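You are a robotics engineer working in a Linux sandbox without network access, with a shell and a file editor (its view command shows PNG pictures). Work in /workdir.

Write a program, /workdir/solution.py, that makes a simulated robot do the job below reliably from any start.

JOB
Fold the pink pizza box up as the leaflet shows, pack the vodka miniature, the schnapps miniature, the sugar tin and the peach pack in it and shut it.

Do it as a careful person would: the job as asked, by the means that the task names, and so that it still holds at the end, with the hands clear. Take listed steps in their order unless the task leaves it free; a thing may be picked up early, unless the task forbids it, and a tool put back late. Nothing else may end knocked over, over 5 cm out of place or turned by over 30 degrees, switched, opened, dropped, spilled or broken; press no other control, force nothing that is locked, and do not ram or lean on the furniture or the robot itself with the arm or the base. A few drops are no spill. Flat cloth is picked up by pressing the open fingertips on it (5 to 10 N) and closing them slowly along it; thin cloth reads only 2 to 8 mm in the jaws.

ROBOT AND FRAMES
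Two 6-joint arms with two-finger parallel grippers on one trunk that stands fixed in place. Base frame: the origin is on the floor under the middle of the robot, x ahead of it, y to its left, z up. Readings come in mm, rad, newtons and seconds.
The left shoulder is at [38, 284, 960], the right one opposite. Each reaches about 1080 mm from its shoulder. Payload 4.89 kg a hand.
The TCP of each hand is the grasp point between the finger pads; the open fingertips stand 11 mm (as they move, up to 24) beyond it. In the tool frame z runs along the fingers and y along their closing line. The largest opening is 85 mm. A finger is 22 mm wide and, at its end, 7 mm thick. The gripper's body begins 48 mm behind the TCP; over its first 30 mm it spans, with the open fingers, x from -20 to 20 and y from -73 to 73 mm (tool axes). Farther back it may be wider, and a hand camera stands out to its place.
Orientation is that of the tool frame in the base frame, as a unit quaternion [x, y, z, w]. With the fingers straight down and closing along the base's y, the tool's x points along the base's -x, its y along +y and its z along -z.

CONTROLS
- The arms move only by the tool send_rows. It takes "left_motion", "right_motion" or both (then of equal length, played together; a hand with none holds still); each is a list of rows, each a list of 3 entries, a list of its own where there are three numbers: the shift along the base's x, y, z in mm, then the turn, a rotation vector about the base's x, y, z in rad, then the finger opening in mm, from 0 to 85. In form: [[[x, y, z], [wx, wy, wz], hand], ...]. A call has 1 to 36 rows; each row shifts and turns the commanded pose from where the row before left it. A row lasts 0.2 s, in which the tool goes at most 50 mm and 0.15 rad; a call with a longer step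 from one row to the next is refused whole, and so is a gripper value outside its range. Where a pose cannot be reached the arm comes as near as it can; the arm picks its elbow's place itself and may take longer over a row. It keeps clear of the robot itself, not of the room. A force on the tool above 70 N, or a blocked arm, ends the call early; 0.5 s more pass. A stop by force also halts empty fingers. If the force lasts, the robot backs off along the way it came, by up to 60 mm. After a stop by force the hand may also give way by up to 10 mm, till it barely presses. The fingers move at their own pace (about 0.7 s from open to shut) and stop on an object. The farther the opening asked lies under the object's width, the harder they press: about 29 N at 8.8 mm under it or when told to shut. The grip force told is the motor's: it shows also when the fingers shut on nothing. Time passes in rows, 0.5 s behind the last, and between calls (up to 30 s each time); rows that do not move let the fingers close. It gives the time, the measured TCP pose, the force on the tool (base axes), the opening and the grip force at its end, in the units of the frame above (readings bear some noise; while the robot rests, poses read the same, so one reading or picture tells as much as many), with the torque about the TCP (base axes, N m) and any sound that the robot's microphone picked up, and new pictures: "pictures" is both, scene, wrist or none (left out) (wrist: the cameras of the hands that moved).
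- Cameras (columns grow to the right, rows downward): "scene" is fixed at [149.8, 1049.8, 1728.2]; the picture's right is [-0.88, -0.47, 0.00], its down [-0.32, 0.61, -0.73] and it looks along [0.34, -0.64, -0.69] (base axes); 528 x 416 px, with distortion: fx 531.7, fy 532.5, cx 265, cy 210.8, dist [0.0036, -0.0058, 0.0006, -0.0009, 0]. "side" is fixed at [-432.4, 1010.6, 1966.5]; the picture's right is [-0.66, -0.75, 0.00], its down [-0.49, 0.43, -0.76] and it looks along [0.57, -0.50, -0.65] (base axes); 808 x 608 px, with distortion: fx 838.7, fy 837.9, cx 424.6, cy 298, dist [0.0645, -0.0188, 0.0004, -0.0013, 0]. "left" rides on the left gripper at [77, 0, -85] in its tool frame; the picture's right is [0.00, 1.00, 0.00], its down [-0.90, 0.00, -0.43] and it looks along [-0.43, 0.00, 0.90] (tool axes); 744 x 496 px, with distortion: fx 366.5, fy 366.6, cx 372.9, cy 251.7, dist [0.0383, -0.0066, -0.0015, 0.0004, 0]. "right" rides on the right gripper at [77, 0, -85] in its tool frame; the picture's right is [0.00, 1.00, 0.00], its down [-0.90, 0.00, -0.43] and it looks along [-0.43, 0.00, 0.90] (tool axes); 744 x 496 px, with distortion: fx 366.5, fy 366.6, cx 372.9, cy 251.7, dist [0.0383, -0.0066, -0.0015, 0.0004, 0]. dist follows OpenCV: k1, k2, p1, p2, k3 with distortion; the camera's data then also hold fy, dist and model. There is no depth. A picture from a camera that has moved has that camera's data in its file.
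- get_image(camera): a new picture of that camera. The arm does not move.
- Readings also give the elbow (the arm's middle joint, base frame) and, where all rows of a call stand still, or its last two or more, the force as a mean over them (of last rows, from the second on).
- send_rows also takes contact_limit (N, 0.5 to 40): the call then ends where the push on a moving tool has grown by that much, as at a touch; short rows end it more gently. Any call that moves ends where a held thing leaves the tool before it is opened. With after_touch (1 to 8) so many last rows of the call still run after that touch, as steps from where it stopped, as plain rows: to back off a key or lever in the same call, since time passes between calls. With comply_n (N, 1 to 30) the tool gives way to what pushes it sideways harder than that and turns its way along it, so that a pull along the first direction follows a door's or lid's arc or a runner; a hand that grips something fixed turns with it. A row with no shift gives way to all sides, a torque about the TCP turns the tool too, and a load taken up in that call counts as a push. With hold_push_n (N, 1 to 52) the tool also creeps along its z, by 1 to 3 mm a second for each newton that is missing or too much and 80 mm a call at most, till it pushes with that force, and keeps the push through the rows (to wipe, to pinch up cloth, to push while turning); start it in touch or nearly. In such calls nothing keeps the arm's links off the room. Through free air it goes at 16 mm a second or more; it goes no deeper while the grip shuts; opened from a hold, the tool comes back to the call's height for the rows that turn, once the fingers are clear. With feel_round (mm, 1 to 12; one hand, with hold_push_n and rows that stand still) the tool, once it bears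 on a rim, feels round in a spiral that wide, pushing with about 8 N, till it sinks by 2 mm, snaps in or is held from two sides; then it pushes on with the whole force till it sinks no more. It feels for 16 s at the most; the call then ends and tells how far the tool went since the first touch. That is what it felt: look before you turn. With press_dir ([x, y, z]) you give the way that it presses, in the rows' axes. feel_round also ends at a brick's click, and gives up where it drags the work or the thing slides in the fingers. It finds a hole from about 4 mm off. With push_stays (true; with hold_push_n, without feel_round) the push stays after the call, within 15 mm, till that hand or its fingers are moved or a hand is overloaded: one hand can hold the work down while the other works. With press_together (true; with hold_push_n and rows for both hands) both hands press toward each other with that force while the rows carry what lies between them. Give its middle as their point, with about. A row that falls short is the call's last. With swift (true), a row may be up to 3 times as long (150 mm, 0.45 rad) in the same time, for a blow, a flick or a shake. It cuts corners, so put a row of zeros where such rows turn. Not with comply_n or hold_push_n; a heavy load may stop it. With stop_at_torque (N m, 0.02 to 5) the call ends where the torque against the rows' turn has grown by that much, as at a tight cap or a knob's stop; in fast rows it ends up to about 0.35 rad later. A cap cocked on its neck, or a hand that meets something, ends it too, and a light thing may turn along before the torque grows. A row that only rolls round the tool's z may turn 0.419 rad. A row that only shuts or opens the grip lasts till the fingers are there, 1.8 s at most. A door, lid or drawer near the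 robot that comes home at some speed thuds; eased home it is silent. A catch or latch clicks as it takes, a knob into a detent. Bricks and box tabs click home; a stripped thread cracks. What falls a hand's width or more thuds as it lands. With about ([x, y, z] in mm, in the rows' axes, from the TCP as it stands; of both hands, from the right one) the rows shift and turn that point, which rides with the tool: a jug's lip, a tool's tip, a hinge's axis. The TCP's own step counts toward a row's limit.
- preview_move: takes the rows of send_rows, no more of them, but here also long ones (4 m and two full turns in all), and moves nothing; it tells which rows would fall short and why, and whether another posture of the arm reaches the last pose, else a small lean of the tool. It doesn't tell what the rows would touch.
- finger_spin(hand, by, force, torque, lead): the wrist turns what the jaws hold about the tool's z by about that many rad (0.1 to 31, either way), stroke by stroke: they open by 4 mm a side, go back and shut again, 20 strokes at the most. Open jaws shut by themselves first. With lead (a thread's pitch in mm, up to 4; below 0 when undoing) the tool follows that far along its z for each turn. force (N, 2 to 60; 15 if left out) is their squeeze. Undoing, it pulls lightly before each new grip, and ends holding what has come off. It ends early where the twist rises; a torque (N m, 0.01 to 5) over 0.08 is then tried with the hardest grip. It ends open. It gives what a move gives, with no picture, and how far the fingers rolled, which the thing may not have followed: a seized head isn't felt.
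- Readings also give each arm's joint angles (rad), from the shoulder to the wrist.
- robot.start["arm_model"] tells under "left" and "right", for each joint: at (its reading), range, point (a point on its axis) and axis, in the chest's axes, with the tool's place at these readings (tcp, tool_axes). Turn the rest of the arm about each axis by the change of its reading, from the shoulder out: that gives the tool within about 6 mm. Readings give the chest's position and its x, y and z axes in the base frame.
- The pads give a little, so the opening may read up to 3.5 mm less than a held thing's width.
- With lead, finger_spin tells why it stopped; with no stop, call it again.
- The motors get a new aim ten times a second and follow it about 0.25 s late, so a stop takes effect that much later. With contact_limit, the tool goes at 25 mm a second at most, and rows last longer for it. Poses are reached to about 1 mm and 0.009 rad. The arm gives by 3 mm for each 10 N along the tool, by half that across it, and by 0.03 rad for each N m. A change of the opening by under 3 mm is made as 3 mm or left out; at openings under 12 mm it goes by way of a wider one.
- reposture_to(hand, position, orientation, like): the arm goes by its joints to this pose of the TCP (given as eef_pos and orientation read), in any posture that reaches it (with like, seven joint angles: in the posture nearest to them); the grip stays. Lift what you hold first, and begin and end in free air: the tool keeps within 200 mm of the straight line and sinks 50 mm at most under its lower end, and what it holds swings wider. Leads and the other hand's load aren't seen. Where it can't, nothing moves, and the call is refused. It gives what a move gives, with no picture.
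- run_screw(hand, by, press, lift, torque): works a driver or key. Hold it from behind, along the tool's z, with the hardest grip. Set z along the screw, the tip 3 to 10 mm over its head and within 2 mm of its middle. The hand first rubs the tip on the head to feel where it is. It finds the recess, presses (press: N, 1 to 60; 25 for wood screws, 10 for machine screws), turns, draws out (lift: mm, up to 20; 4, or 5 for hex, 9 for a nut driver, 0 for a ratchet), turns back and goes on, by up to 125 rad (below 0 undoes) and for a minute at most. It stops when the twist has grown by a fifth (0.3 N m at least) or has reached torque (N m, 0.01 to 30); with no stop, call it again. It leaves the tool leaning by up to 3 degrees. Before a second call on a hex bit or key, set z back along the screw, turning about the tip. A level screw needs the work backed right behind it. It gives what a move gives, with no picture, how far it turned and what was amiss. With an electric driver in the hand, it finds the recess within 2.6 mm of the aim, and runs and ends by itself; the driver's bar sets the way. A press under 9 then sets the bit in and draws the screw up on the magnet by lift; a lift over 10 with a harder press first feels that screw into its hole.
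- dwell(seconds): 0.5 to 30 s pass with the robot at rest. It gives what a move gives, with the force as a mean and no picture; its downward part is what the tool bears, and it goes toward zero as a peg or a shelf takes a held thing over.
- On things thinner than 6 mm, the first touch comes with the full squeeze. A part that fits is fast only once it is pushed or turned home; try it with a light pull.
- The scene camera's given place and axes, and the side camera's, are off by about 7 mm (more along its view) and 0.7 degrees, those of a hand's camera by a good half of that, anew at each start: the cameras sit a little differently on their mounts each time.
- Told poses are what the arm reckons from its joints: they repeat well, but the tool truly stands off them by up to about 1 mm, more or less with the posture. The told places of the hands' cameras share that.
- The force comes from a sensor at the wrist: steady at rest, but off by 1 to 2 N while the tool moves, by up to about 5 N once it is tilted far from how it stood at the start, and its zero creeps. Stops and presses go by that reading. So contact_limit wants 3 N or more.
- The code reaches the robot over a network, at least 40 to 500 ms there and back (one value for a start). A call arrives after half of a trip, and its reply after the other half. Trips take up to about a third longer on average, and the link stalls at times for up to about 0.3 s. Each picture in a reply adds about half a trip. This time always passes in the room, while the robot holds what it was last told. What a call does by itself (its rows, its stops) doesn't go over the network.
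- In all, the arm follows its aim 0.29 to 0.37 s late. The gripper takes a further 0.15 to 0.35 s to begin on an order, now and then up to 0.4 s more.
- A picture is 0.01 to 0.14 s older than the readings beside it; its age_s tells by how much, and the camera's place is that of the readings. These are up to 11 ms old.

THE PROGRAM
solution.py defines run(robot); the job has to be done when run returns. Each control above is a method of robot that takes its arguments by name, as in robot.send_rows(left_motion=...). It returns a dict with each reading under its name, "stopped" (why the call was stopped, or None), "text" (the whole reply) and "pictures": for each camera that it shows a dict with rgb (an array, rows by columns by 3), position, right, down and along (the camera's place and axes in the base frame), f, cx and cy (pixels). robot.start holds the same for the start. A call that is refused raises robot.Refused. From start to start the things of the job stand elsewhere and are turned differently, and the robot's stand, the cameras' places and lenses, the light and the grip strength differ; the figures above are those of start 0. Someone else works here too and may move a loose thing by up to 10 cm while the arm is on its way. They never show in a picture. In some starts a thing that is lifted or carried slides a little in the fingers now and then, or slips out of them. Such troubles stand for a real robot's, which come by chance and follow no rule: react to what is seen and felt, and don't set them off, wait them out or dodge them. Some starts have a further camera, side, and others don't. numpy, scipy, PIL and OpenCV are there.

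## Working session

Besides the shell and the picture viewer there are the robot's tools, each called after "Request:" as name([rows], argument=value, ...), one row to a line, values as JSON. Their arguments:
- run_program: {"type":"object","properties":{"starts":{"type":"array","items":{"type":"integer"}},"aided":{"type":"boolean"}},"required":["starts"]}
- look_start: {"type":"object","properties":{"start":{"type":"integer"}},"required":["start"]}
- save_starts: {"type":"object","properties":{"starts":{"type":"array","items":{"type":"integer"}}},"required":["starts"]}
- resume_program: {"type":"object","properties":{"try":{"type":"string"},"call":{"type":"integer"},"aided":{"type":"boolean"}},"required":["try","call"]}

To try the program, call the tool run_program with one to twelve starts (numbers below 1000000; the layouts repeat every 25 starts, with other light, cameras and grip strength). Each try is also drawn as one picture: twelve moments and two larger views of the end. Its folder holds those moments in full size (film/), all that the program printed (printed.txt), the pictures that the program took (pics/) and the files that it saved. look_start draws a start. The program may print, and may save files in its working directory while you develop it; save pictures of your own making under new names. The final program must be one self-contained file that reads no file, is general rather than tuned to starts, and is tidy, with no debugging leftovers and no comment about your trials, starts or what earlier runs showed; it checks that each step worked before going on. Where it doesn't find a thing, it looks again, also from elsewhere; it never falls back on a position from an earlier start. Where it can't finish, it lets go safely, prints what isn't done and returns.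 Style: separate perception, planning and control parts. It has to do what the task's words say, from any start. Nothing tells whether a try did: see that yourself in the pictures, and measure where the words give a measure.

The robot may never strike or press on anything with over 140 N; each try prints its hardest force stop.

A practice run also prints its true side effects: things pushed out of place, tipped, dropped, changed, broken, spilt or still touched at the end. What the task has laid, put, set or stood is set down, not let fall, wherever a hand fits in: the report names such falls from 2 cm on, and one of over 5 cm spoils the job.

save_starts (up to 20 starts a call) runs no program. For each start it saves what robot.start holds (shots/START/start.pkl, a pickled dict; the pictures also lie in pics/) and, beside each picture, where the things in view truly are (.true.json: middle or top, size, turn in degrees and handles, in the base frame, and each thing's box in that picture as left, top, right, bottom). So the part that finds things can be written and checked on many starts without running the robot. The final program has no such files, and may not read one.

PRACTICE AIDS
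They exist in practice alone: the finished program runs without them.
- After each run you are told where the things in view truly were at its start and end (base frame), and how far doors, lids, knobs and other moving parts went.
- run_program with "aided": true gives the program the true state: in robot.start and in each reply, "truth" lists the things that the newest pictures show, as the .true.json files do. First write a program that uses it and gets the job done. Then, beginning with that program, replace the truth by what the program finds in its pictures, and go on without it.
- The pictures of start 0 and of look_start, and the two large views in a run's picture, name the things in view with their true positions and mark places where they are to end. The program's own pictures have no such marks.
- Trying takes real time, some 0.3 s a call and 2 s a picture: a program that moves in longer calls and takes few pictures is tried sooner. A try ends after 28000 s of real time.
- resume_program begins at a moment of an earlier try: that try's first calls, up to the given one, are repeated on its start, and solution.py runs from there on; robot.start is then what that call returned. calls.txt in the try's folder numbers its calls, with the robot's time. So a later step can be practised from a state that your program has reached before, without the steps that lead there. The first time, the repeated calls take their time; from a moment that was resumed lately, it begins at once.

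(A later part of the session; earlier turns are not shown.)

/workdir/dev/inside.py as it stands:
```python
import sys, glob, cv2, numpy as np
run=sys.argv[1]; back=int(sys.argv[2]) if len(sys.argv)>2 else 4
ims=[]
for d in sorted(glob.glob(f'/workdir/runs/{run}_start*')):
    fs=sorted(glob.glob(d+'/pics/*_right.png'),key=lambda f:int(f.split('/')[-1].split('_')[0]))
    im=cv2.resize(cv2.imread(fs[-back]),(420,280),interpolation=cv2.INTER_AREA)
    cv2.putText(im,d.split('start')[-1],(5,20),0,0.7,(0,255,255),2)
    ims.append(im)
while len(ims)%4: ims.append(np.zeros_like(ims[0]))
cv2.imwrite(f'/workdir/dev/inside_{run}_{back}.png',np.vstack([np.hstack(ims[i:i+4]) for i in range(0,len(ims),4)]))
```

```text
truly, parts that move: pink pizza box left back ear turns from 90 (shut) to 0 (open) degrees: 0 at the start, -40.9 to 154.4 on the way, 89.4 at the end; pink pizza box left lid wing turns from 90 (shut) to 0 (open) degrees: 0 at the start, 0 to 158.6 on the way, 93.6 at the end; pink pizza box left side turns from 90 (shut) to 0 (open) degrees: 0 at the start, 0 to 149.8 on the way, 89.8 at the end; pink pizza box back wall turns from 90 (shut) to 0 (open) degrees: -0 at the start, -0.3 to 90.5 on the way, 87.5 at the end; pink pizza box lid turns from 90 (shut) to 0 (open) degrees: 0 at the start, 0 to 93.3 on the way, 93.2 at the end; pink pizza box left front ear turns from 90 (shut) to 0 (open) degrees: -0 at the start, -40.9 to 139.1 on the way, 89.6 at the end; pink pizza box lid flap turns from 90 (shut) to 0 (open) degrees: 0 at the start, 0 to 128.9 on the way, 86.4 at the end; pink pizza box inner wall turns from 90 (shut) to 0 (open) degrees: 0 at the start, 0 to 109.4 on the way, 91.4 at the end
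The box is folded, packed and shut.

start 403: the program ran to its end; ended at 1042 s after 379 calls; force stops 0; side effects: none; picture: runs/077_start403/film.png
truly, at the start (base frame, mm): pink pizza box middle [616.0, 260.0, 741.0], turned 14.0 degrees; vodka miniature middle [694.0, 15.0, 750.0], turned 110.0 degrees; pink pizza box inside top [616.0, 262.0, 743.0], turned 14.0 degrees; schnapps miniature middle [704.0, -95.0, 750.0], turned 27.0 degrees; sugar tin middle [859.0, 165.0, 750.0], turned -83.0 degrees; peach pack middle [834.0, 72.0, 750.0], turned 1.0 degrees; pink pizza box back wall middle [587.0, 373.0, 741.0], turned to -0.0 degrees (shut 90.0, open 0.0); pink pizza box inner wall middle [659.0, 94.0, 741.0], turned to 0.0 degrees (shut 90.0, open 0.0); pink pizza box left back ear middle [465.0, 340.0, 741.0], turned to 0.0 degrees (shut 90.0, open 0.0); pink pizza box lid middle [559.0, 480.0, 741.0], turned to 0.0 degrees (shut 90.0, open 0.0); pink pizza box wall top middle [652.0, 120.0, 741.0], turned to -0.0 degrees (shut 90.0, open 0.0); pink pizza box left side middle [494.0, 228.0, 741.0], turned to 0.0 degrees (shut 90.0, open 0.0); pink pizza box left lid wing middle [446.0, 454.0, 741.0], turned to 0.0 degrees (shut 90.0, open 0.0); pink pizza box right back ear middle [709.0, 403.0, 741.0], turned to 0.0 degrees (shut 90.0, open 0.0); pink pizza box front wall middle [645.0, 147.0, 741.0], turned to -0.0 degrees (shut 90.0, open 0.0); pink pizza box left front ear middle [523.0, 115.0, 741.0], turned to -0.0 degrees (shut 90.0, open 0.0)
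truly, at the end (base frame, mm): pink pizza box middle [632.0, 169.0, 741.0], turned 15.0 degrees; vodka miniature middle [589.0, 198.0, 753.0], turned 105.0 degrees; pink pizza box inside top [632.0, 171.0, 743.0], turned 15.0 degrees; schnapps miniature middle [602.0, 134.0, 753.0], turned 105.0 degrees; sugar tin middle [664.0, 221.0, 753.0], turned -83.0 degrees; peach pack middle [685.0, 155.0, 753.0], turned -75.0 degrees; pink pizza box left front ear middle [585.0, 65.0, 766.0], turned to 89.6 degrees (shut 90.0, open 0.0); pink pizza box left side middle [534.0, 144.0, 766.0], turned to 89.8 degrees (shut 90.0, open 0.0); pink pizza box wall top middle [655.0, 83.0, 791.0], turned to 88.4 degrees (shut 90.0, open 0.0); pink pizza box left lid wing middle [538.0, 149.0, 769.0], turned to 92.9 degrees (shut 90.0, open 0.0); pink pizza box front wall middle [655.0, 80.0, 766.0], turned to 89.4 degrees (shut 90.0, open 0.0); pink pizza box inner wall middle [654.0, 87.0, 767.0], turned to 90.8 degrees (shut 90.0, open 0.0); pink pizza box lid flap middle [653.0, 91.0, 767.0], turned to 86.0 degrees (shut 90.0, open 0.0); pink pizza box lid middle [631.0, 176.0, 789.0], turned to 93.7 degrees (shut 90.0, open 0.0); pink pizza box right front ear middle [725.0, 102.0, 766.0], turned to 89.6 degrees (shut 90.0, open 0.0); pink pizza box left back ear middle [538.0, 236.0, 766.0], turned to 89.4 degrees (shut 90.0, open 0.0)
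truly, parts that move: pink pizza box back wall turns from 90 (shut) to 0 (open) degrees: -0 at the start, -0 to 90.6 on the way, 87.5 at the end; pink pizza box inner wall turns from 90 (shut) to 0 (open) degrees: 0 at the start, 0 to 110.3 on the way, 90.8 at the end; pink pizza box left back ear turns from 90 (shut) to 0 (open) degrees: 0 at the start, -45.3 to 153.8 on the way, 89.4 at the end; pink pizza box lid turns from 90 (shut) to 0 (open) degrees: 0 at the start, 0 to 93.7 on the way, 93.7 at the end; pink pizza box wall top turns from 90 (shut) to 0 (open) degrees: -0 at the start, -0 to 95.6 on the way, 88.4 at the end; pink pizza box left side turns from 90 (shut) to 0 (open) degrees: 0 at the start, 0 to 150.9 on the way, 89.8 at the end; pink pizza box left lid wing turns from 90 (shut) to 0 (open) degrees: 0 at the start, 0 to 157.6 on the way, 92.9 at the end; pink pizza box right back ear turns from 90 (shut) to 0 (open) degrees: 0 at the start, -32.6 to 155.4 on the way, 91.5 at the end
The box is folded, packed and shut.

start 404: the program ran to its end; ended at 1015 s after 419 calls; force stops 0; side effects: none; picture: runs/077_start404/film.png
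truly, at the start (base frame, mm): pink pizza box middle [687.0, 213.0, 741.0], turned 34.0 degrees; vodka miniature middle [664.0, -104.0, 750.0], turned -68.0 degrees; pink pizza box inside top [686.0, 214.0, 743.0], turned 34.0 degrees; schnapps miniature middle [828.0, -60.0, 750.0], turned 24.0 degrees; sugar tin middle [963.0, 99.0, 750.0], turned 118.0 degrees; peach pack middle [924.0, -113.0, 750.0], turned 81.0 degrees; pink pizza box left front ear middle [649.0, 45.0, 741.0], turned to -0.0 degrees (shut 90.0, open 0.0); pink pizza box left lid wing middle [462.0, 339.0, 741.0], turned to 0.0 degrees (shut 90.0, open 0.0); pink pizza box left back ear middle [518.0, 238.0, 741.0], turned to 0.0 degrees (shut 90.0, open 0.0); pink pizza box lid middle [560.0, 401.0, 741.0], turned to 0.0 degrees (shut 90.0, open 0.0); pink pizza box back wall middle [622.0, 309.0, 741.0], turned to -0.0 degrees (shut 90.0, open 0.0); pink pizza box left side middle [583.0, 142.0, 741.0], turned to 0.0 degrees (shut 90.0, open 0.0); pink pizza box lid flap middle [501.0, 489.0, 741.0], turned to 0.0 degrees (shut 90.0, open 0.0); pink pizza box right lid wing middle [655.0, 469.0, 741.0], turned to 0.0 degrees (shut 90.0, open 0.0); pink pizza box inner wall middle [783.0, 71.0, 741.0], turned to 0.0 degrees (shut 90.0, open 0.0); pink pizza box right back ear middle [727.0, 379.0, 741.0], turned to 0.0 degrees (shut 90.0, open 0.0)
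truly, at the end (base frame, mm): pink pizza box middle [705.0, 178.0, 741.0], turned 34.0 degrees; vodka miniature middle [651.0, 191.0, 753.0], turned -56.0 degrees; pink pizza box inside top [704.0, 180.0, 743.0], turned 34.0 degrees; schnapps miniature middle [684.0, 136.0, 753.0], turned -56.0 degrees; sugar tin middle [714.0, 238.0, 753.0], turned 151.0 degrees; peach pack middle [755.0, 182.0, 753.0], turned 124.0 degrees; pink pizza box left side middle [620.0, 122.0, 766.0], turned to 89.6 degrees (shut 90.0, open 0.0); pink pizza box left lid wing middle [623.0, 129.0, 770.0], turned to 93.9 degrees (shut 90.0, open 0.0); pink pizza box left front ear middle [693.0, 65.0, 766.0], turned to 89.6 degrees (shut 90.0, open 0.0); pink pizza box left back ear middle [594.0, 211.0, 766.0], turned to 89.4 degrees (shut 90.0, open 0.0); pink pizza box wall top middle [754.0, 105.0, 791.0], turned to 89.4 degrees (shut 90.0, open 0.0)
truly, parts that move: pink pizza box left front ear turns from 90 (shut) to 0 (open) degrees: -0 at the start, -29.6 to 139.3 on the way, 89.6 at the end; pink pizza box left lid wing turns from 90 (shut) to 0 (open) degrees: 0 at the start, 0 to 159.6 on the way, 93.9 at the end; pink pizza box left back ear turns from 90 (shut) to 0 (open) degrees: 0 at the start, -29.5 to 153.8 on the way, 89.4 at the end; pink pizza box lid turns from 90 (shut) to 0 (open) degrees: 0 at the start, 0 to 93.5 on the way, 93.5 at the end; pink pizza box back wall turns from 90 (shut) to 0 (open) degrees: -0 at the start, -0 to 90.5 on the way, 87.5 at the end; pink pizza box left side turns from 90 (shut) to 0 (open) degrees: 0 at the start, 0 to 147.1 on the way, 89.6 at the end; pink pizza box lid flap turns from 90 (shut) to 0 (open) degrees: 0 at the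 start, 0 to 128.8 on the way, 86.2 at the end; pink pizza box right lid wing turns from 90 (shut) to 0 (open) degrees: 0 at the start, 0 to 158.9 on the way, 93.5 at the end
Trying to lock the front wall: the inner wall did not go down.
The box is folded, packed and shut.

start 405: the program ran to its end; ended at 1082 s after 382 calls; force stops 0; side effects: none; picture: runs/077_start405/film.png
truly, at the start (base frame, mm): pink pizza box middle [694.0, 212.0, 741.0], turned 42.0 degrees; vodka miniature middle [822.0, -75.0, 750.0], turned -87.0 degrees; pink pizza box inside top [693.0, 213.0, 743.0], turned 42.0 degrees; schnapps miniature middle [709.0, -156.0, 750.0], turned 26.0 degrees; sugar tin middle [851.0, -245.0, 750.0], turned 39.0 degrees; peach pack middle [961.0, -42.0, 750.0], turned -61.0 degrees; pink pizza box left back ear middle [523.0, 214.0, 741.0], turned to 0.0 degrees (shut 90.0, open 0.0); pink pizza box left side middle [600.0, 128.0, 741.0], turned to 0.0 degrees (shut 90.0, open 0.0); pink pizza box back wall middle [616.0, 298.0, 741.0], turned to -0.0 degrees (shut 90.0, open 0.0); pink pizza box left lid wing middle [454.0, 306.0, 741.0], turned to 0.0 degrees (shut 90.0, open 0.0); pink pizza box left front ear middle [678.0, 40.0, 741.0], turned to -0.0 degrees (shut 90.0, open 0.0); pink pizza box lid middle [542.0, 381.0, 741.0], turned to 0.0 degrees (shut 90.0, open 0.0); pink pizza box front wall middle [771.0, 125.0, 741.0], turned to -0.0 degrees (shut 90.0, open 0.0); pink pizza box wall top middle [790.0, 104.0, 741.0], turned to -0.0 degrees (shut 90.0, open 0.0); pink pizza box right back ear middle [711.0, 382.0, 741.0], turned to 0.0 degrees (shut 90.0, open 0.0); pink pizza box right side middle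 [788.0, 296.0, 741.0], turned to 0.0 degrees (shut 90.0, open 0.0)
truly, at the end (base frame, mm): pink pizza box middle [692.0, 208.0, 741.0], turned 41.0 degrees; vodka miniature middle [640.0, 215.0, 753.0], turned -49.0 degrees; pink pizza box inside top [690.0, 210.0, 743.0], turned 41.0 degrees; schnapps miniature middle [681.0, 165.0, 753.0], turned -49.0 degrees; sugar tin middle [698.0, 271.0, 753.0], turned 151.0 degrees; peach pack middle [746.0, 221.0, 753.0], turned -49.0 degrees; pink pizza box left side middle [615.0, 141.0, 766.0], turned to 90.0 degrees (shut 90.0, open 0.0); pink pizza box left lid wing middle [617.0, 148.0, 770.0], turned to 93.6 degrees (shut 90.0, open 0.0); pink pizza box left front ear middle [696.0, 94.0, 766.0], turned to 89.6 degrees (shut 90.0, open 0.0); pink pizza box left back ear middle [578.0, 226.0, 766.0], turned to 89.4 degrees (shut 90.0, open 0.0)
truly, parts that move: pink pizza box left back ear turns from 90 (shut) to 0 (open) degrees: 0 at the start, -30.4 to 155.2 on the way, 89.4 at the end; pink pizza box left side turns from 90 (shut) to 0 (open) degrees: 0 at the start, 0 to 147.3 on the way, 90 at the end; pink pizza box back wall turns from 90 (shut) to 0 (open) degrees: -0 at the start, -0 to 90.6 on the way, 87.5 at the end; pink pizza box left lid wing turns from 90 (shut) to 0 (open) degrees: 0 at the start, 0 to 158.7 on the way, 93.6 at the end; pink pizza box left front ear turns from 90 (shut) to 0 (open) degrees: -0 at the start, -30.4 to 137.7 on the way, 89.6 at the end; pink pizza box lid turns from 90 (shut) to 0 (open) degrees: 0 at the start, 0 to 93.3 on the way, 93.3 at the end; pink pizza box front wall turns from 90 (shut) to 0 (open) degrees: -0 at the start, -0 to 91.3 on the way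, 89.4 at the end; pink pizza box wall top turns from 90 (shut) to 0 (open) degrees: -0 at the start, -0 to 96.8 on the way, 88.7 at the end
The box is folded, packed and shut.

start 406: the program ran to its end; ended at 947 s after 377 calls; force stops 0; side effects: none; picture: runs/077_start406/film.png
truly, at the start (base frame, mm): pink pizza box middle [567.0, 277.0, 741.0], turned 52.0 degrees; vodka miniature middle [725.0, 63.0, 750.0], turned -45.0 degrees; pink pizza box inside top [566.0, 278.0, 743.0], turned 52.0 degrees; schnapps miniature middle [679.0, -52.0, 750.0], turned 38.0 degrees; sugar tin middle [909.0, 36.0, 750.0], turned 108.0 degrees; peach pack middle [702.0, -198.0, 750.0], turned -124.0 degrees; pink pizza box right side middle [646.0, 376.0, 741.0], turned to 0.0 degrees (shut 90.0, open 0.0); leaflet middle [829.0, 498.0, 873.0], turned -58.0 degrees; pink pizza box right front ear middle [738.0, 303.0, 741.0], turned to -0.0 degrees (shut 90.0, open 0.0); pink pizza box front wall middle [658.0, 205.0, 741.0], turned to -0.0 degrees (shut 90.0, open 0.0); pink pizza box right back ear middle [555.0, 448.0, 741.0], turned to 0.0 degrees (shut 90.0, open 0.0); pink pizza box wall top middle [680.0, 188.0, 741.0], turned to -0.0 degrees (shut 90.0, open 0.0); pink pizza box inner wall middle [702.0, 171.0, 741.0], turned to -0.0 degrees (shut 90.0, open 0.0); pink pizza box back wall middle [476.0, 350.0, 741.0], turned to -0.0 degrees (shut 90.0, open 0.0); pink pizza box left front ear middle [581.0, 106.0, 741.0], turned to -0.0 degrees (shut 90.0, open 0.0); pink pizza box left side middle [489.0, 179.0, 741.0], turned to 0.0 degrees (shut 90.0, open 0.0)
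truly, at the end (base frame, mm): pink pizza box middle [624.0, 230.0, 741.0], turned 51.0 degrees; vodka miniature middle [569.0, 225.0, 753.0], turned -38.0 degrees; schnapps miniature middle [622.0, 185.0, 753.0], turned 142.0 degrees; sugar tin middle [619.0, 294.0, 753.0], turned 150.0 degrees; peach pack middle [675.0, 250.0, 753.0], turned -38.0 degrees; pink pizza box left side middle [560.0, 150.0, 766.0], turned to 89.7 degrees (shut 90.0, open 0.0); pink pizza box left lid wing middle [560.0, 157.0, 770.0], turned to 92.8 degrees (shut 90.0, open 0.0); pink pizza box right back ear middle [601.0, 343.0, 766.0], turned to 89.4 degrees (shut 90.0, open 0.0); pink pizza box back wall middle [551.0, 288.0, 766.0], turned to 87.5 degrees (shut 90.0, open 0.0); pink pizza box left back ear middle [508.0, 227.0, 766.0], turned to 89.4 degrees (shut 90.0, open 0.0)
truly, parts that move: pink pizza box right side turns from 90 (shut) to 0 (open) degrees: 0 at the start, 0 to 151.4 on the way, 89.9 at the end; pink pizza box right front ear turns from 90 (shut) to 0 (open) degrees: -0 at the start, -47 to 139.5 on the way, 89.6 at the end; pink pizza box front wall turns from 90 (shut) to 0 (open) degrees: -0 at the start, -0 to 90.9 on the way, 89.4 at the end; pink pizza box right back ear turns from 90 (shut) to 0 (open) degrees: 0 at the start, -47 to 155 on the way, 89.4 at the end; pink pizza box wall top turns from 90 (shut) to 0 (open) degrees: -0 at the start, -0 to 96.3 on the way, 88 at the end; pink pizza box inner wall turns from 90 (shut) to 0 (open) degrees: -0 at the start, -0 to 108.8 on the way, 91.2 at the end; pink pizza box back wall turns from 90 (shut) to 0 (open) degrees: -0 at the start, -0.1 to 90.6 on the way, 87.5 at the end; pink pizza box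 left front ear turns from 90 (shut) to 0 (open) degrees: -0 at the start, -38.5 to 139.3 on the way, 89.6 at the end
The box is folded, packed and shut.

start 407: the program ran to its end; ended at 1067 s after 393 calls; force stops 0; side effects: none; picture: runs/077_start407/film.png
truly, at the start (base frame, mm): pink pizza box middle [685.0, 221.0, 741.0], turned 49.0 degrees; vodka miniature middle [788.0, -283.0, 750.0], turned -34.0 degrees; pink pizza box inside top [684.0, 222.0, 743.0], turned 49.0 degrees; schnapps miniature middle [729.0, -158.0, 750.0], turned -34.0 degrees; sugar tin middle [622.0, -42.0, 750.0], turned 112.0 degrees; peach pack middle [857.0, -162.0, 750.0], turned -56.0 degrees; pink pizza box left back ear middle [515.0, 203.0, 741.0], turned to 0.0 degrees (shut 90.0, open 0.0); pink pizza box back wall middle [598.0, 298.0, 741.0], turned to -0.0 degrees (shut 90.0, open 0.0); pink pizza box left lid wing middle [436.0, 286.0, 741.0], turned to 0.0 degrees (shut 90.0, open 0.0); pink pizza box lid middle [515.0, 371.0, 741.0], turned to 0.0 degrees (shut 90.0, open 0.0); pink pizza box left side middle [602.0, 126.0, 741.0], turned to 0.0 degrees (shut 90.0, open 0.0); pink pizza box right back ear middle [682.0, 392.0, 741.0], turned to 0.0 degrees (shut 90.0, open 0.0); pink pizza box right lid wing middle [590.0, 460.0, 741.0], turned to 0.0 degrees (shut 90.0, open 0.0); pink pizza box lid flap middle [435.0, 442.0, 741.0], turned to 0.0 degrees (shut 90.0, open 0.0); pink pizza box right side middle [769.0, 315.0, 741.0], turned to 0.0 degrees (shut 90.0, open 0.0); pink pizza box left front ear middle [690.0, 48.0, 741.0], turned to -0.0 degrees (shut 90.0, open 0.0)
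truly, at the end (base frame, mm): pink pizza box middle [683.0, 218.0, 741.0], turned 48.0 degrees; vodka miniature middle [628.0, 214.0, 753.0], turned 138.0 degrees; pink pizza box inside top [682.0, 219.0, 743.0], turned 48.0 degrees; schnapps miniature middle [676.0, 172.0, 753.0], turned -42.0 degrees; sugar tin middle [679.0, 278.0, 753.0], turned 148.0 degrees; peach pack middle [734.0, 236.0, 753.0], turned -41.0 degrees; pink pizza box left side middle [616.0, 142.0, 766.0], turned to 90.0 degrees (shut 90.0, open 0.0); pink pizza box left lid wing middle [616.0, 149.0, 769.0], turned to 93.5 degrees (shut 90.0, open 0.0); pink pizza box left front ear middle [701.0, 105.0, 766.0], turned to 89.6 degrees (shut 90.0, open 0.0); pink pizza box left back ear middle [568.0, 221.0, 766.0], turned to 89.4 degrees (shut 90.0, open 0.0); pink pizza box right back ear middle [666.0, 332.0, 766.0], turned to 89.4 degrees (shut 90.0, open 0.0)
truly, parts that move: pink pizza box left back ear turns from 90 (shut) to 0 (open) degrees: 0 at the start, -36.2 to 157.2 on the way, 89.4 at the end; pink pizza box back wall turns from 90 (shut) to 0 (open) degrees: -0 at the start, -0 to 90.6 on the way, 87.5 at the end; pink pizza box left lid wing turns from 90 (shut) to 0 (open) degrees: 0 at the start, 0 to 158.5 on the way, 93.5 at the end; pink pizza box lid turns from 90 (shut) to 0 (open) degrees: 0 at the start, 0 to 93.7 on the way, 93.7 at the end; pink pizza box left side turns from 90 (shut) to 0 (open) degrees: 0 at the start, 0 to 148.7 on the way, 90 at the end; pink pizza box right back ear turns from 90 (shut) to 0 (open) degrees: 0 at the start, -42.5 to 155.8 on the way, 89.4 at the end; pink pizza box right lid wing turns from 90 (shut) to 0 (open) degrees: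 0 at the start, 0 to 160.8 on the way, 94.8 at the end; pink pizza box lid flap turns from 90 (shut) to 0 (open) degrees: 0 at the start, 0 to 131.5 on the way, 86 at the end
The box is folded, packed and shut.

start 408: the program ran to its end; ended at 1060 s after 384 calls; force stops 0; side effects: none; picture: runs/077_start408/film.png
truly, at the start (base frame, mm): pink pizza box middle [633.0, 249.0, 741.0], turned 34.0 degrees; vodka miniature middle [571.0, -26.0, 750.0], turned 36.0 degrees; pink pizza box inside top [632.0, 251.0, 743.0], turned 34.0 degrees; schnapps miniature middle [799.0, -75.0, 750.0], turned 169.0 degrees; sugar tin middle [688.0, -191.0, 750.0], turned -169.0 degrees; peach pack middle [938.0, -68.0, 750.0], turned -148.0 degrees; pink pizza box back wall middle [568.0, 346.0, 741.0], turned to -0.0 degrees (shut 90.0, open 0.0); pink pizza box left back ear middle [463.0, 275.0, 741.0], turned to 0.0 degrees (shut 90.0, open 0.0); pink pizza box lid middle [506.0, 438.0, 741.0], turned to 0.0 degrees (shut 90.0, open 0.0); pink pizza box left lid wing middle [408.0, 376.0, 741.0], turned to 0.0 degrees (shut 90.0, open 0.0); pink pizza box left side middle [528.0, 179.0, 741.0], turned to 0.0 degrees (shut 90.0, open 0.0); pink pizza box right back ear middle [673.0, 415.0, 741.0], turned to 0.0 degrees (shut 90.0, open 0.0); pink pizza box right lid wing middle [601.0, 505.0, 741.0], turned to 0.0 degrees (shut 90.0, open 0.0); pink pizza box right side middle [737.0, 319.0, 741.0], turned to 0.0 degrees (shut 90.0, open 0.0); pink pizza box lid flap middle [447.0, 526.0, 741.0], turned to 0.0 degrees (shut 90.0, open 0.0); pink pizza box front wall middle [697.0, 153.0, 741.0], turned to -0.0 degrees (shut 90.0, open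 0.0)
truly, at the end (base frame, mm): pink pizza box middle [679.0, 167.0, 741.0], turned 34.0 degrees; vodka miniature middle [629.0, 181.0, 753.0], turned 125.0 degrees; pink pizza box inside top [678.0, 169.0, 743.0], turned 34.0 degrees; schnapps miniature middle [662.0, 125.0, 753.0], turned 124.0 degrees; sugar tin middle [694.0, 229.0, 753.0], turned -143.0 degrees; peach pack middle [735.0, 174.0, 753.0], turned -56.0 degrees; pink pizza box left side middle [595.0, 110.0, 766.0], turned to 90.3 degrees (shut 90.0, open 0.0); pink pizza box left lid wing middle [598.0, 117.0, 769.0], turned to 94.3 degrees (shut 90.0, open 0.0); pink pizza box left front ear middle [669.0, 53.0, 766.0], turned to 89.6 degrees (shut 90.0, open 0.0); pink pizza box left back ear middle [568.0, 199.0, 766.0], turned to 89.5 degrees (shut 90.0, open 0.0); pink pizza box wall top middle [729.0, 94.0, 791.0], turned to 89.2 degrees (shut 90.0, open 0.0); pink pizza box front wall middle [731.0, 91.0, 766.0], turned to 89.4 degrees (shut 90.0, open 0.0); pink pizza box inner wall middle [727.0, 97.0, 767.0], turned to 90.0 degrees (shut 90.0, open 0.0); pink pizza box lid flap middle [724.0, 101.0, 766.0], turned to 86.0 degrees (shut 90.0, open 0.0); pink pizza box lid middle [675.0, 173.0, 789.0], turned to 93.8 degrees (shut 90.0, open 0.0)
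truly, parts that move: pink pizza box back wall turns from 90 (shut) to 0 (open) degrees: -0 at the start, -0 to 90.6 on the way, 87.5 at the end; pink pizza box left back ear turns from 90 (shut) to 0 (open) degrees: 0 at the start, -45.7 to 154.4 on the way, 89.5 at the end; pink pizza box lid turns from 90 (shut) to 0 (open) degrees: 0 at the start, 0 to 93.8 on the way, 93.8 at the end; pink pizza box left lid wing turns from 90 (shut) to 0 (open) degrees: 0 at the start, 0 to 159.7 on the way, 94.3 at the end; pink pizza box left side turns from 90 (shut) to 0 (open) degrees: 0 at the start, 0 to 151 on the way, 90.3 at the end; pink pizza box right back ear turns from 90 (shut) to 0 (open) degrees: 0 at the start, -31.5 to 155.3 on the way, 91.4 at the end; pink pizza box right lid wing turns from 90 (shut) to 0 (open) degrees: 0 at the start, 0 to 160.8 on the way, 94.7 at the end; pink pizza box right side turns from 90 (shut) to 0 (open) degrees: 0 at the start, 0 to 147.6 on the way, 89.5 at the end
The box is folded, packed and shut.

start 409: the program ran to its end; ended at 923 s after 382 calls; force stops 0; side effects: none; picture: runs/077_start409/film.png
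truly, at the start (base frame, mm): pink pizza box middle [624.0, 286.0, 741.0], turned 17.0 degrees; vodka miniature middle [611.0, 13.0, 750.0], turned -41.0 degrees; pink pizza box inside top [623.0, 288.0, 743.0], turned 17.0 degrees; schnapps miniature middle [853.0, 79.0, 750.0], turned -87.0 degrees; sugar tin middle [830.0, -3.0, 750.0], turned -134.0 degrees; peach pack middle [981.0, -71.0, 750.0], turned -130.0 degrees; pink pizza box right back ear middle [710.0, 434.0, 741.0], turned to 0.0 degrees (shut 90.0, open 0.0); pink pizza box right side middle [744.0, 323.0, 741.0], turned to 0.0 degrees (shut 90.0, open 0.0); pink pizza box back wall middle [589.0, 397.0, 741.0], turned to -0.0 degrees (shut 90.0, open 0.0); leaflet middle [888.0, 472.0, 873.0], turned -58.0 degrees; pink pizza box right lid wing middle [666.0, 541.0, 741.0], turned to 0.0 degrees (shut 90.0, open 0.0); pink pizza box lid middle [556.0, 503.0, 741.0], turned to 0.0 degrees (shut 90.0, open 0.0); pink pizza box right front ear middle [779.0, 211.0, 741.0], turned to -0.0 degrees (shut 90.0, open 0.0); pink pizza box front wall middle [658.0, 175.0, 741.0], turned to -0.0 degrees (shut 90.0, open 0.0); pink pizza box left back ear middle [469.0, 359.0, 741.0], turned to 0.0 degrees (shut 90.0, open 0.0); pink pizza box left side middle [503.0, 248.0, 741.0], turned to 0.0 degrees (shut 90.0, open 0.0)
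truly, at the end (base frame, mm): pink pizza box middle [645.0, 198.0, 741.0], turned 17.0 degrees; pink pizza box inside top [645.0, 200.0, 743.0], turned 17.0 degrees; schnapps miniature middle [618.0, 164.0, 753.0], turned -72.0 degrees; sugar tin middle [677.0, 254.0, 753.0], turned -129.0 degrees; peach pack middle [699.0, 189.0, 753.0], turned -73.0 degrees; pink pizza box left front ear middle [603.0, 92.0, 766.0], turned to 89.6 degrees (shut 90.0, open 0.0); pink pizza box left side middle [548.0, 167.0, 766.0], turned to 89.7 degrees (shut 90.0, open 0.0); pink pizza box left lid wing middle [553.0, 173.0, 770.0], turned to 93.6 degrees (shut 90.0, open 0.0); pink pizza box wall top middle [672.0, 113.0, 791.0], turned to 89.5 degrees (shut 90.0, open 0.0); pink pizza box front wall middle [673.0, 110.0, 766.0], turned to 89.4 degrees (shut 90.0, open 0.0); pink pizza box inner wall middle [671.0, 117.0, 766.0], turned to 89.6 degrees (shut 90.0, open 0.0); pink pizza box lid flap middle [669.0, 121.0, 767.0], turned to 86.2 degrees (shut 90.0, open 0.0); pink pizza box left back ear middle [548.0, 260.0, 766.0], turned to 89.4 degrees (shut 90.0, open 0.0); pink pizza box back wall middle [617.0, 286.0, 766.0], turned to 87.5 degrees (shut 90.0, open 0.0); pink pizza box lid middle [643.0, 205.0, 789.0], turned to 93.5 degrees (shut 90.0, open 0.0)
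truly, parts that move: pink pizza box right back ear turns from 90 (shut) to 0 (open) degrees: 0 at the start, -27.9 to 153.1 on the way, 89.4 at the end; pink pizza box right side turns from 90 (shut) to 0 (open) degrees: 0 at the start, 0 to 146.8 on the way, 89.6 at the end; pink pizza box back wall turns from 90 (shut) to 0 (open) degrees: -0 at the start, -0.1 to 90.5 on the way, 87.5 at the end; pink pizza box right lid wing turns from 90 (shut) to 0 (open) degrees: 0 at the start, 0 to 158.7 on the way, 93.4 at the end; pink pizza box lid turns from 90 (shut) to 0 (open) degrees: 0 at the start, 0 to 93.5 on the way, 93.5 at the end; pink pizza box right front ear turns from 90 (shut) to 0 (open) degrees: -0 at the start, -27.9 to 138.3 on the way, 89.6 at the end; pink pizza box front wall turns from 90 (shut) to 0 (open) degrees: -0 at the start, -0 to 91 on the way, 89.4 at the end; pink pizza box left back ear turns from 90 (shut) to 0 (open) degrees: 0 at the start, -37.3 to 155.2 on the way, 89.4 at the end
The box is folded, packed and shut.

start 410: the program ran to its end; ended at 927 s after 376 calls; force stops 0; side effects: none; picture: runs/077_start410/film.png
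truly, at the start (base frame, mm): pink pizza box middle [694.0, 90.0, 741.0], turned 58.0 degrees; vodka miniature middle [955.0, -63.0, 750.0], turned -110.0 degrees; pink pizza box inside top [693.0, 91.0, 743.0], turned 58.0 degrees; schnapps miniature middle [735.0, -294.0, 750.0], turned -95.0 degrees; sugar tin middle [696.0, -206.0, 750.0], turned 164.0 degrees; peach pack middle [915.0, -174.0, 750.0], turned 147.0 degrees; pink pizza box back wall middle [595.0, 151.0, 741.0], turned to -0.0 degrees (shut 90.0, open 0.0); pink pizza box left back ear middle [530.0, 44.0, 741.0], turned to 0.0 degrees (shut 90.0, open 0.0); pink pizza box left side middle [628.0, -17.0, 741.0], turned to 0.0 degrees (shut 90.0, open 0.0); pink pizza box lid middle [501.0, 210.0, 741.0], turned to 0.0 degrees (shut 90.0, open 0.0); pink pizza box right back ear middle [662.0, 258.0, 741.0], turned to 0.0 degrees (shut 90.0, open 0.0); pink pizza box left lid wing middle [437.0, 112.0, 741.0], turned to 0.0 degrees (shut 90.0, open 0.0); pink pizza box right side middle [760.0, 198.0, 741.0], turned to 0.0 degrees (shut 90.0, open 0.0); pink pizza box right lid wing middle [559.0, 310.0, 741.0], turned to 0.0 degrees (shut 90.0, open 0.0); pink pizza box front wall middle [793.0, 29.0, 741.0], turned to -0.0 degrees (shut 90.0, open 0.0); pink pizza box left front ear middle [728.0, -79.0, 741.0], turned to -0.0 degrees (shut 90.0, open 0.0)
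truly, at the end (base frame, mm): pink pizza box middle [692.0, 89.0, 741.0], turned 59.0 degrees; vodka miniature middle [640.0, 81.0, 753.0], turned -31.0 degrees; pink pizza box inside top [690.0, 90.0, 743.0], turned 59.0 degrees; schnapps miniature middle [694.0, 45.0, 753.0], turned -31.0 degrees; sugar tin middle [678.0, 153.0, 753.0], turned -141.0 degrees; peach pack middle [740.0, 120.0, 753.0], turned -32.0 degrees; pink pizza box left side middle [639.0, 3.0, 766.0], turned to 90.1 degrees (shut 90.0, open 0.0); pink pizza box left lid wing middle [639.0, 11.0, 770.0], turned to 97.7 degrees (shut 90.0, open 0.0); pink pizza box left back ear middle [578.0, 72.0, 766.0], turned to 89.4 degrees (shut 90.0, open 0.0); pink pizza box left front ear middle [729.0, -18.0, 766.0], turned to 89.6 degrees (shut 90.0, open 0.0); pink pizza box back wall middle [613.0, 138.0, 766.0], turned to 87.5 degrees (shut 90.0, open 0.0); pink pizza box lid middle [686.0, 93.0, 789.0], turned to 93.6 degrees (shut 90.0, open 0.0); pink pizza box wall top middle [767.0, 43.0, 791.0], turned to 88.1 degrees (shut 90.0, open 0.0); pink pizza box lid flap middle [760.0, 48.0, 767.0], turned to 86.1 degrees (shut 90.0, open 0.0); pink pizza box inner wall middle [764.0, 45.0, 767.0], turned to 91.1 degrees (shut 90.0, open 0.0); pink pizza box front wall middle [770.0, 41.0, 766.0], turned to 89.4 degrees (shut 90.0, open 0.0)
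truly, parts that move: pink pizza box back wall turns from 90 (shut) to 0 (open) degrees: -0 at the start, -0 to 90.5 on the way, 87.5 at the end; pink pizza box left back ear turns from 90 (shut) to 0 (open) degrees: 0 at the start, -36 to 154.5 on the way, 89.4 at the end; pink pizza box left side turns from 90 (shut) to 0 (open) degrees: 0 at the start, 0 to 148.6 on the way, 90.1 at the end; pink pizza box lid turns from 90 (shut) to 0 (open) degrees: 0 at the start, 0 to 93.6 on the way, 93.6 at the end; pink pizza box right back ear turns from 90 (shut) to 0 (open) degrees: 0 at the start, -43.6 to 153.6 on the way, 90.2 at the end; pink pizza box left lid wing turns from 90 (shut) to 0 (open) degrees: 0 at the start, 0 to 165.5 on the way, 97.7 at the end; pink pizza box right side turns from 90 (shut) to 0 (open) degrees: 0 at the start, 0 to 150.6 on the way, 90.1 at the end; pink pizza box right lid wing turns from 90 (shut) to 0 (open) degrees: 0 at the start, 0 to 159.4 on the way, 94 at the end
The box is folded, packed and shut.

start 411: the program ran to its end; ended at 1004 s after 391 calls; force stops 0; side effects: none; picture: runs/077_start411/film.png
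truly, at the start (base frame, mm): pink pizza box middle [732.0, 120.0, 741.0], turned 15.0 degrees; vodka miniature middle [783.0, -152.0, 750.0], turned -59.0 degrees; pink pizza box inside top [731.0, 121.0, 743.0], turned 15.0 degrees; schnapps miniature middle [826.0, -301.0, 750.0], turned -143.0 degrees; sugar tin middle [675.0, -139.0, 750.0], turned 44.0 degrees; peach pack middle [954.0, -156.0, 750.0], turned 143.0 degrees; pink pizza box back wall middle [702.0, 232.0, 741.0], turned to -0.0 degrees (shut 90.0, open 0.0); pink pizza box left back ear middle [580.0, 199.0, 741.0], turned to 0.0 degrees (shut 90.0, open 0.0); pink pizza box lid middle [673.0, 339.0, 741.0], turned to 0.0 degrees (shut 90.0, open 0.0); pink pizza box left side middle [610.0, 87.0, 741.0], turned to 0.0 degrees (shut 90.0, open 0.0); pink pizza box left lid wing middle [560.0, 313.0, 741.0], turned to 0.0 degrees (shut 90.0, open 0.0); pink pizza box right back ear middle [824.0, 264.0, 741.0], turned to 0.0 degrees (shut 90.0, open 0.0); pink pizza box right side middle [854.0, 152.0, 741.0], turned to 0.0 degrees (shut 90.0, open 0.0); pink pizza box right lid wing middle [785.0, 372.0, 741.0], turned to 0.0 degrees (shut 90.0, open 0.0); pink pizza box front wall middle [762.0, 7.0, 741.0], turned to -0.0 degrees (shut 90.0, open 0.0); pink pizza box lid flap middle [646.0, 442.0, 741.0], turned to 0.0 degrees (shut 90.0, open 0.0)
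truly, at the end (base frame, mm): pink pizza box middle [749.0, 28.0, 741.0], turned 14.0 degrees; vodka miniature middle [706.0, 58.0, 753.0], turned -76.0 degrees; pink pizza box inside top [749.0, 29.0, 743.0], turned 14.0 degrees; schnapps miniature middle [719.0, -6.0, 753.0], turned -75.0 degrees; sugar tin middle [783.0, 82.0, 753.0], turned 54.0 degrees; peach pack middle [804.0, 16.0, 753.0], turned 105.0 degrees; pink pizza box left side middle [651.0, 3.0, 766.0], turned to 89.8 degrees (shut 90.0, open 0.0); pink pizza box left lid wing middle [656.0, 8.0, 770.0], turned to 94.2 degrees (shut 90.0, open 0.0); pink pizza box left front ear middle [701.0, -76.0, 766.0], turned to 89.6 degrees (shut 90.0, open 0.0); pink pizza box left back ear middle [656.0, 95.0, 766.0], turned to 89.4 degrees (shut 90.0, open 0.0); pink pizza box wall top middle [771.0, -58.0, 791.0], turned to 88.2 degrees (shut 90.0, open 0.0); pink pizza box inner wall middle [770.0, -54.0, 767.0], turned to 91.0 degrees (shut 90.0, open 0.0); pink pizza box lid flap middle [769.0, -50.0, 767.0], turned to 86.0 degrees (shut 90.0, open 0.0); pink pizza box front wall middle [772.0, -61.0, 766.0], turned to 89.4 degrees (shut 90.0, open 0.0); pink pizza box lid middle [748.0, 35.0, 789.0], turned to 93.7 degrees (shut 90.0, open 0.0); pink pizza box back wall middle [726.0, 118.0, 766.0], turned to 87.5 degrees (shut 90.0, open 0.0)
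truly, parts that move: pink pizza box back wall turns from 90 (shut) to 0 (open) degrees: -0 at the start, -0.4 to 90.6 on the way, 87.5 at the end; pink pizza box left back ear turns from 90 (shut) to 0 (open) degrees: 0 at the start, -39.8 to 156 on the way, 89.4 at the end; pink pizza box lid turns from 90 (shut) to 0 (open) degrees: 0 at the start, 0 to 93.7 on the way, 93.7 at the end; pink pizza box left side turns from 90 (shut) to 0 (open) degrees: 0 at the start, 0 to 149.5 on the way, 89.8 at the end; pink pizza box left lid wing turns from 90 (shut) to 0 (open) degrees: 0 at the start, 0 to 159.7 on the way, 94.2 at the end; pink pizza box right back ear turns from 90 (shut) to 0 (open) degrees: 0 at the start, -27.9 to 155.1 on the way, 91.3 at the end; pink pizza box right side turns from 90 (shut) to 0 (open) degrees: 0 at the start, 0 to 146.7 on the way, 89.5 at the end; pink pizza box right lid wing turns from 90 (shut) to 0 (open) degrees: 0 at the start, 0 to 160.1 on the way, 94.3 at the end
Trying to pack the schnapps miniature: the schnapps miniature slipped out.
The box is folded, packed and shut.
```

```bash
cd /workdir && python3 dev/inside.py 077 4 && python3 dev/inside.py 077 1 && for d in runs/076_start* runs/077_start*; do echo "== $d: $(tr '\n' '|' < $d/printed.txt)"; done; cmp solution.py dev/solution_076.py && echo same; grep -nE "open\(|pickle|truth|imwrite|savez|TODO|debug" solution.py; grep -nE "^import|^from" solution.py; grep -niE "start [0-9]|trial|earlier run|tuned" solution.py
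```

```text
== runs/076_start413: The box is folded, packed and shut.|
== runs/076_start414: Trying to pack the schnapps miniature: the fingers met something at the schnapps miniature.|The box is folded, packed and shut.|
== runs/076_start415: The box is folded, packed and shut.|
== runs/076_start416: Trying to lock the front wall: the inner wall sprang back.|The box is folded, packed and shut.|
== runs/076_start417: The box is folded, packed and shut.|
== runs/076_start418: The box is folded, packed and shut.|
== runs/076_start419: The box is folded, packed and shut.|
== runs/076_start420: The box is folded, packed and shut.|
== runs/076_start421: The box is folded, packed and shut.|
== runs/076_start422: Trying to lock the front wall: the inner wall did not go down.|The box is folded, packed and shut.|
== runs/076_start423: The box is folded, packed and shut.|
== runs/076_start424: The box is folded, packed and shut.|
== runs/077_start400: The box is folded, packed and shut.|
== runs/077_start401: The box is folded, packed and shut.|
== runs/077_start402: The box is folded, packed and shut.|
== runs/077_start403: The box is folded, packed and shut.|
== runs/077_start404: Trying to lock the front wall: the inner wall did not go down.|The box is folded, packed and shut.|
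== runs/077_start405: The box is folded, packed and shut.|
== runs/077_start406: The box is folded, packed and shut.|
== runs/077_start407: The box is folded, packed and shut.|
== runs/077_start408: The box is folded, packed and shut.|
== runs/077_start409: The box is folded, packed and shut.|
== runs/077_start410: The box is folded, packed and shut.|
== runs/077_start411: Trying to pack the schnapps miniature: the schnapps miniature slipped out.|The box is folded, packed and shut.|
same
6:import re
7:from collections import namedtuple
8:from colorsys import rgb_to_hsv
9:from contextlib import suppress
10:from dataclasses import dataclass, field, replace
11:from itertools import product
13:import cv2
14:import numpy as np
15:from scipy.ndimage import gaussian_filter1d, map_coordinates
16:from scipy.optimize import least_squares
17:from scipy.spatial import KDTree
18:from scipy.spatial.transform import Rotation
```

View /workdir/dev/inside_077_4.png

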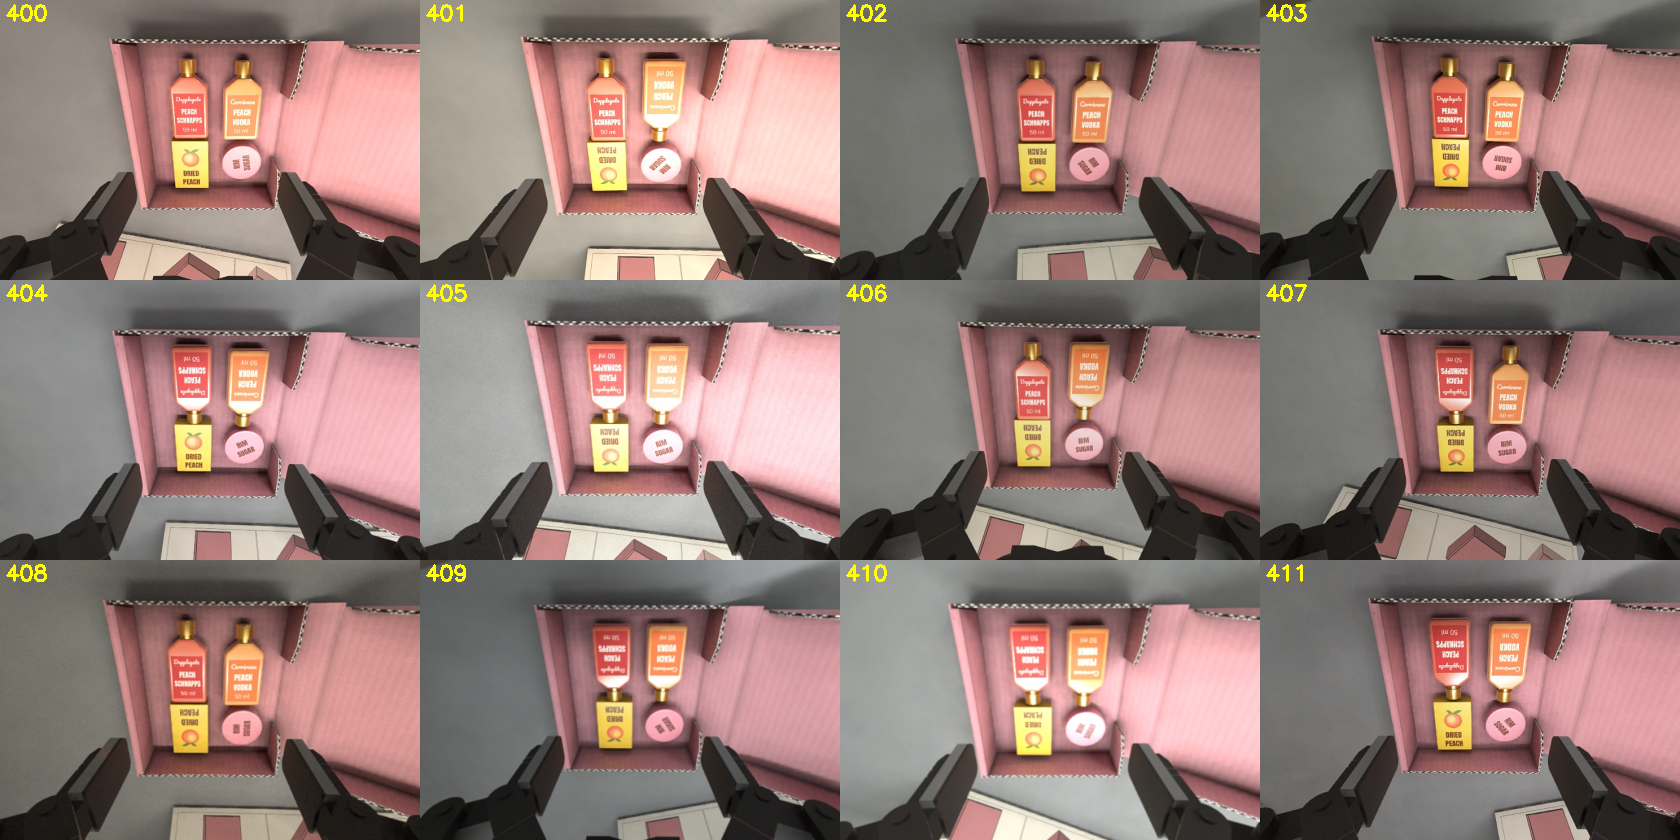

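View /workdir/dev/inside_077_1.png

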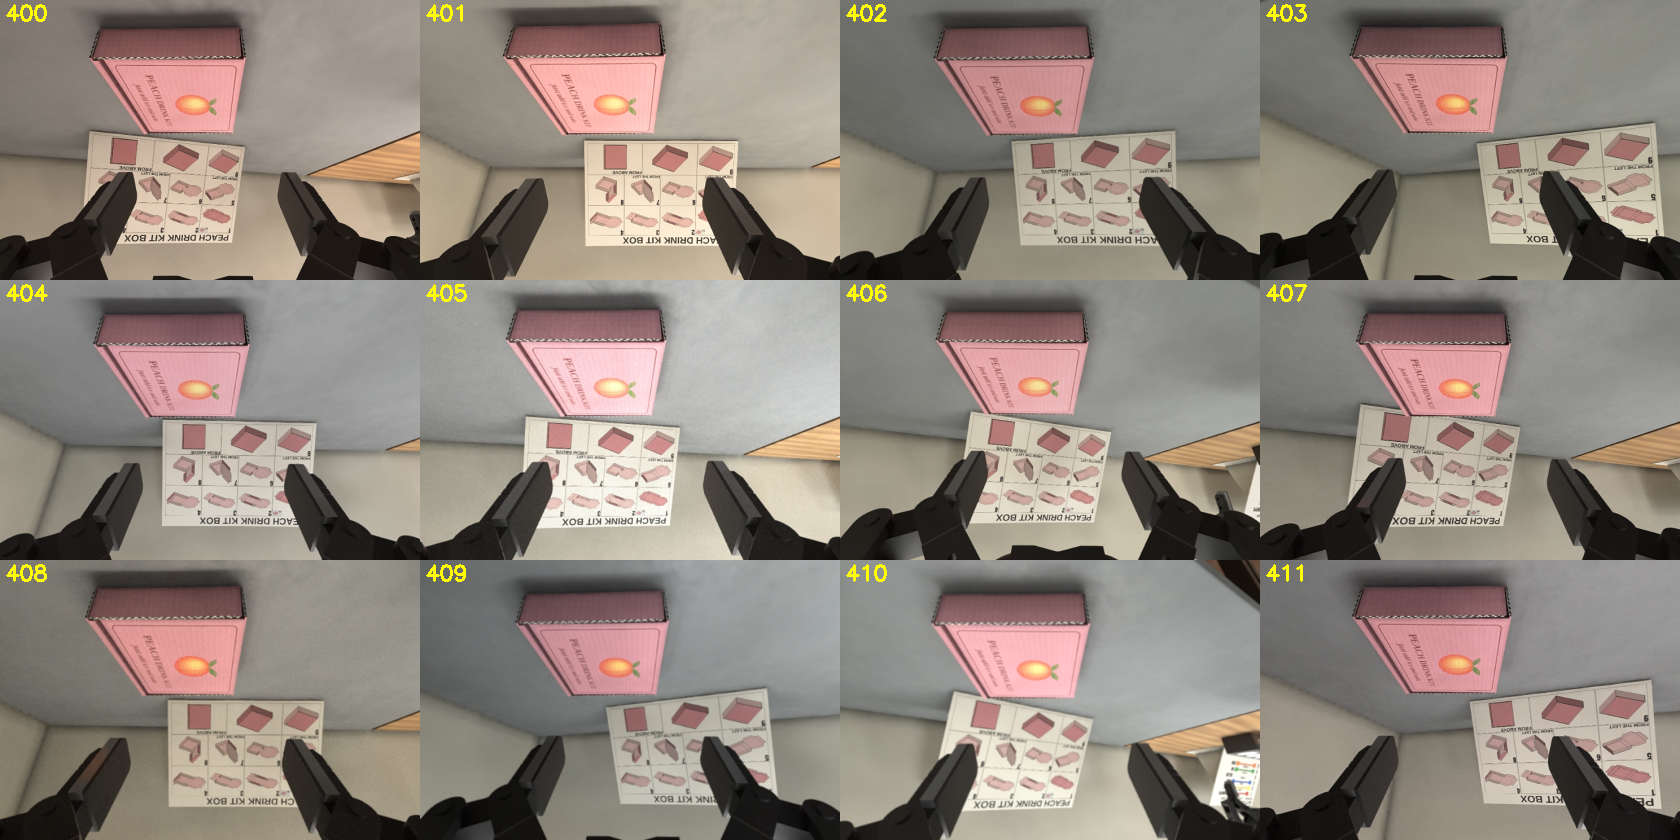

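```bash
cd /workdir && ls runs/077_start411 && grep -niE "thud|left the tool|leaves|slip" runs/077_start411/calls.txt | cut -c1-400 | head; grep -liE "thud" runs/07[67]_start*/calls.txt; head -c 600 runs/077_start411/calls.txt; ls runs/077_start411/pics | grep png | wc -l
```

```text
calls.txt
film
film.png
pics
printed.txt
solution.py
1 0.1 s get_image
2 0.5 s get_image
3 0.7 s get_image
4 6.4 s send_rows
5 9.9 s send_rows
6 10.0 s get_image
7 12.4 s send_rows
8 12.6 s get_image
9 16.1 s send_rows
10 16.3 s get_image
11 20.3 s send_rows
12 20.5 s get_image
13 23.0 s send_rows
14 23.2 s get_image
15 27.4 s send_rows
16 32.0 s send_rows
17 32.2 s get_image
18 35.0 s send_rows
19 35.2 s get_image
20 39.1 s send_rows
21 39.3 s get_image
22 43.3 s send_rows
23 43.5 s get_image
24 47.1 s send_rows
25 47.3 s get_image
26 49.4 s send_rows
27 51.3 s send_rows
28 54.9 s send_rows
29 60.1 s send_rows
30 60.3 s get_image
31 67.1 s send83
```

```bash
cd /workdir && n=0; for d in runs/076_start* runs/077_start*; do cmp -s solution.py $d/solution.py && n=$((n+1)); done; echo "identical to the file run in $n tries"; python3 -c "import ast;ast.parse(open('solution.py').read());print('parses')"; echo "with retries: $(grep -l Trying runs/07[67]_start*/printed.txt | wc -l)"; echo "finished: $(grep -l 'folded, packed and shut' runs/07[67]_start*/printed.txt | wc -l)"
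```

```text
identical to the file run in 24 tries
parses
with retries: 5
finished: 24
```

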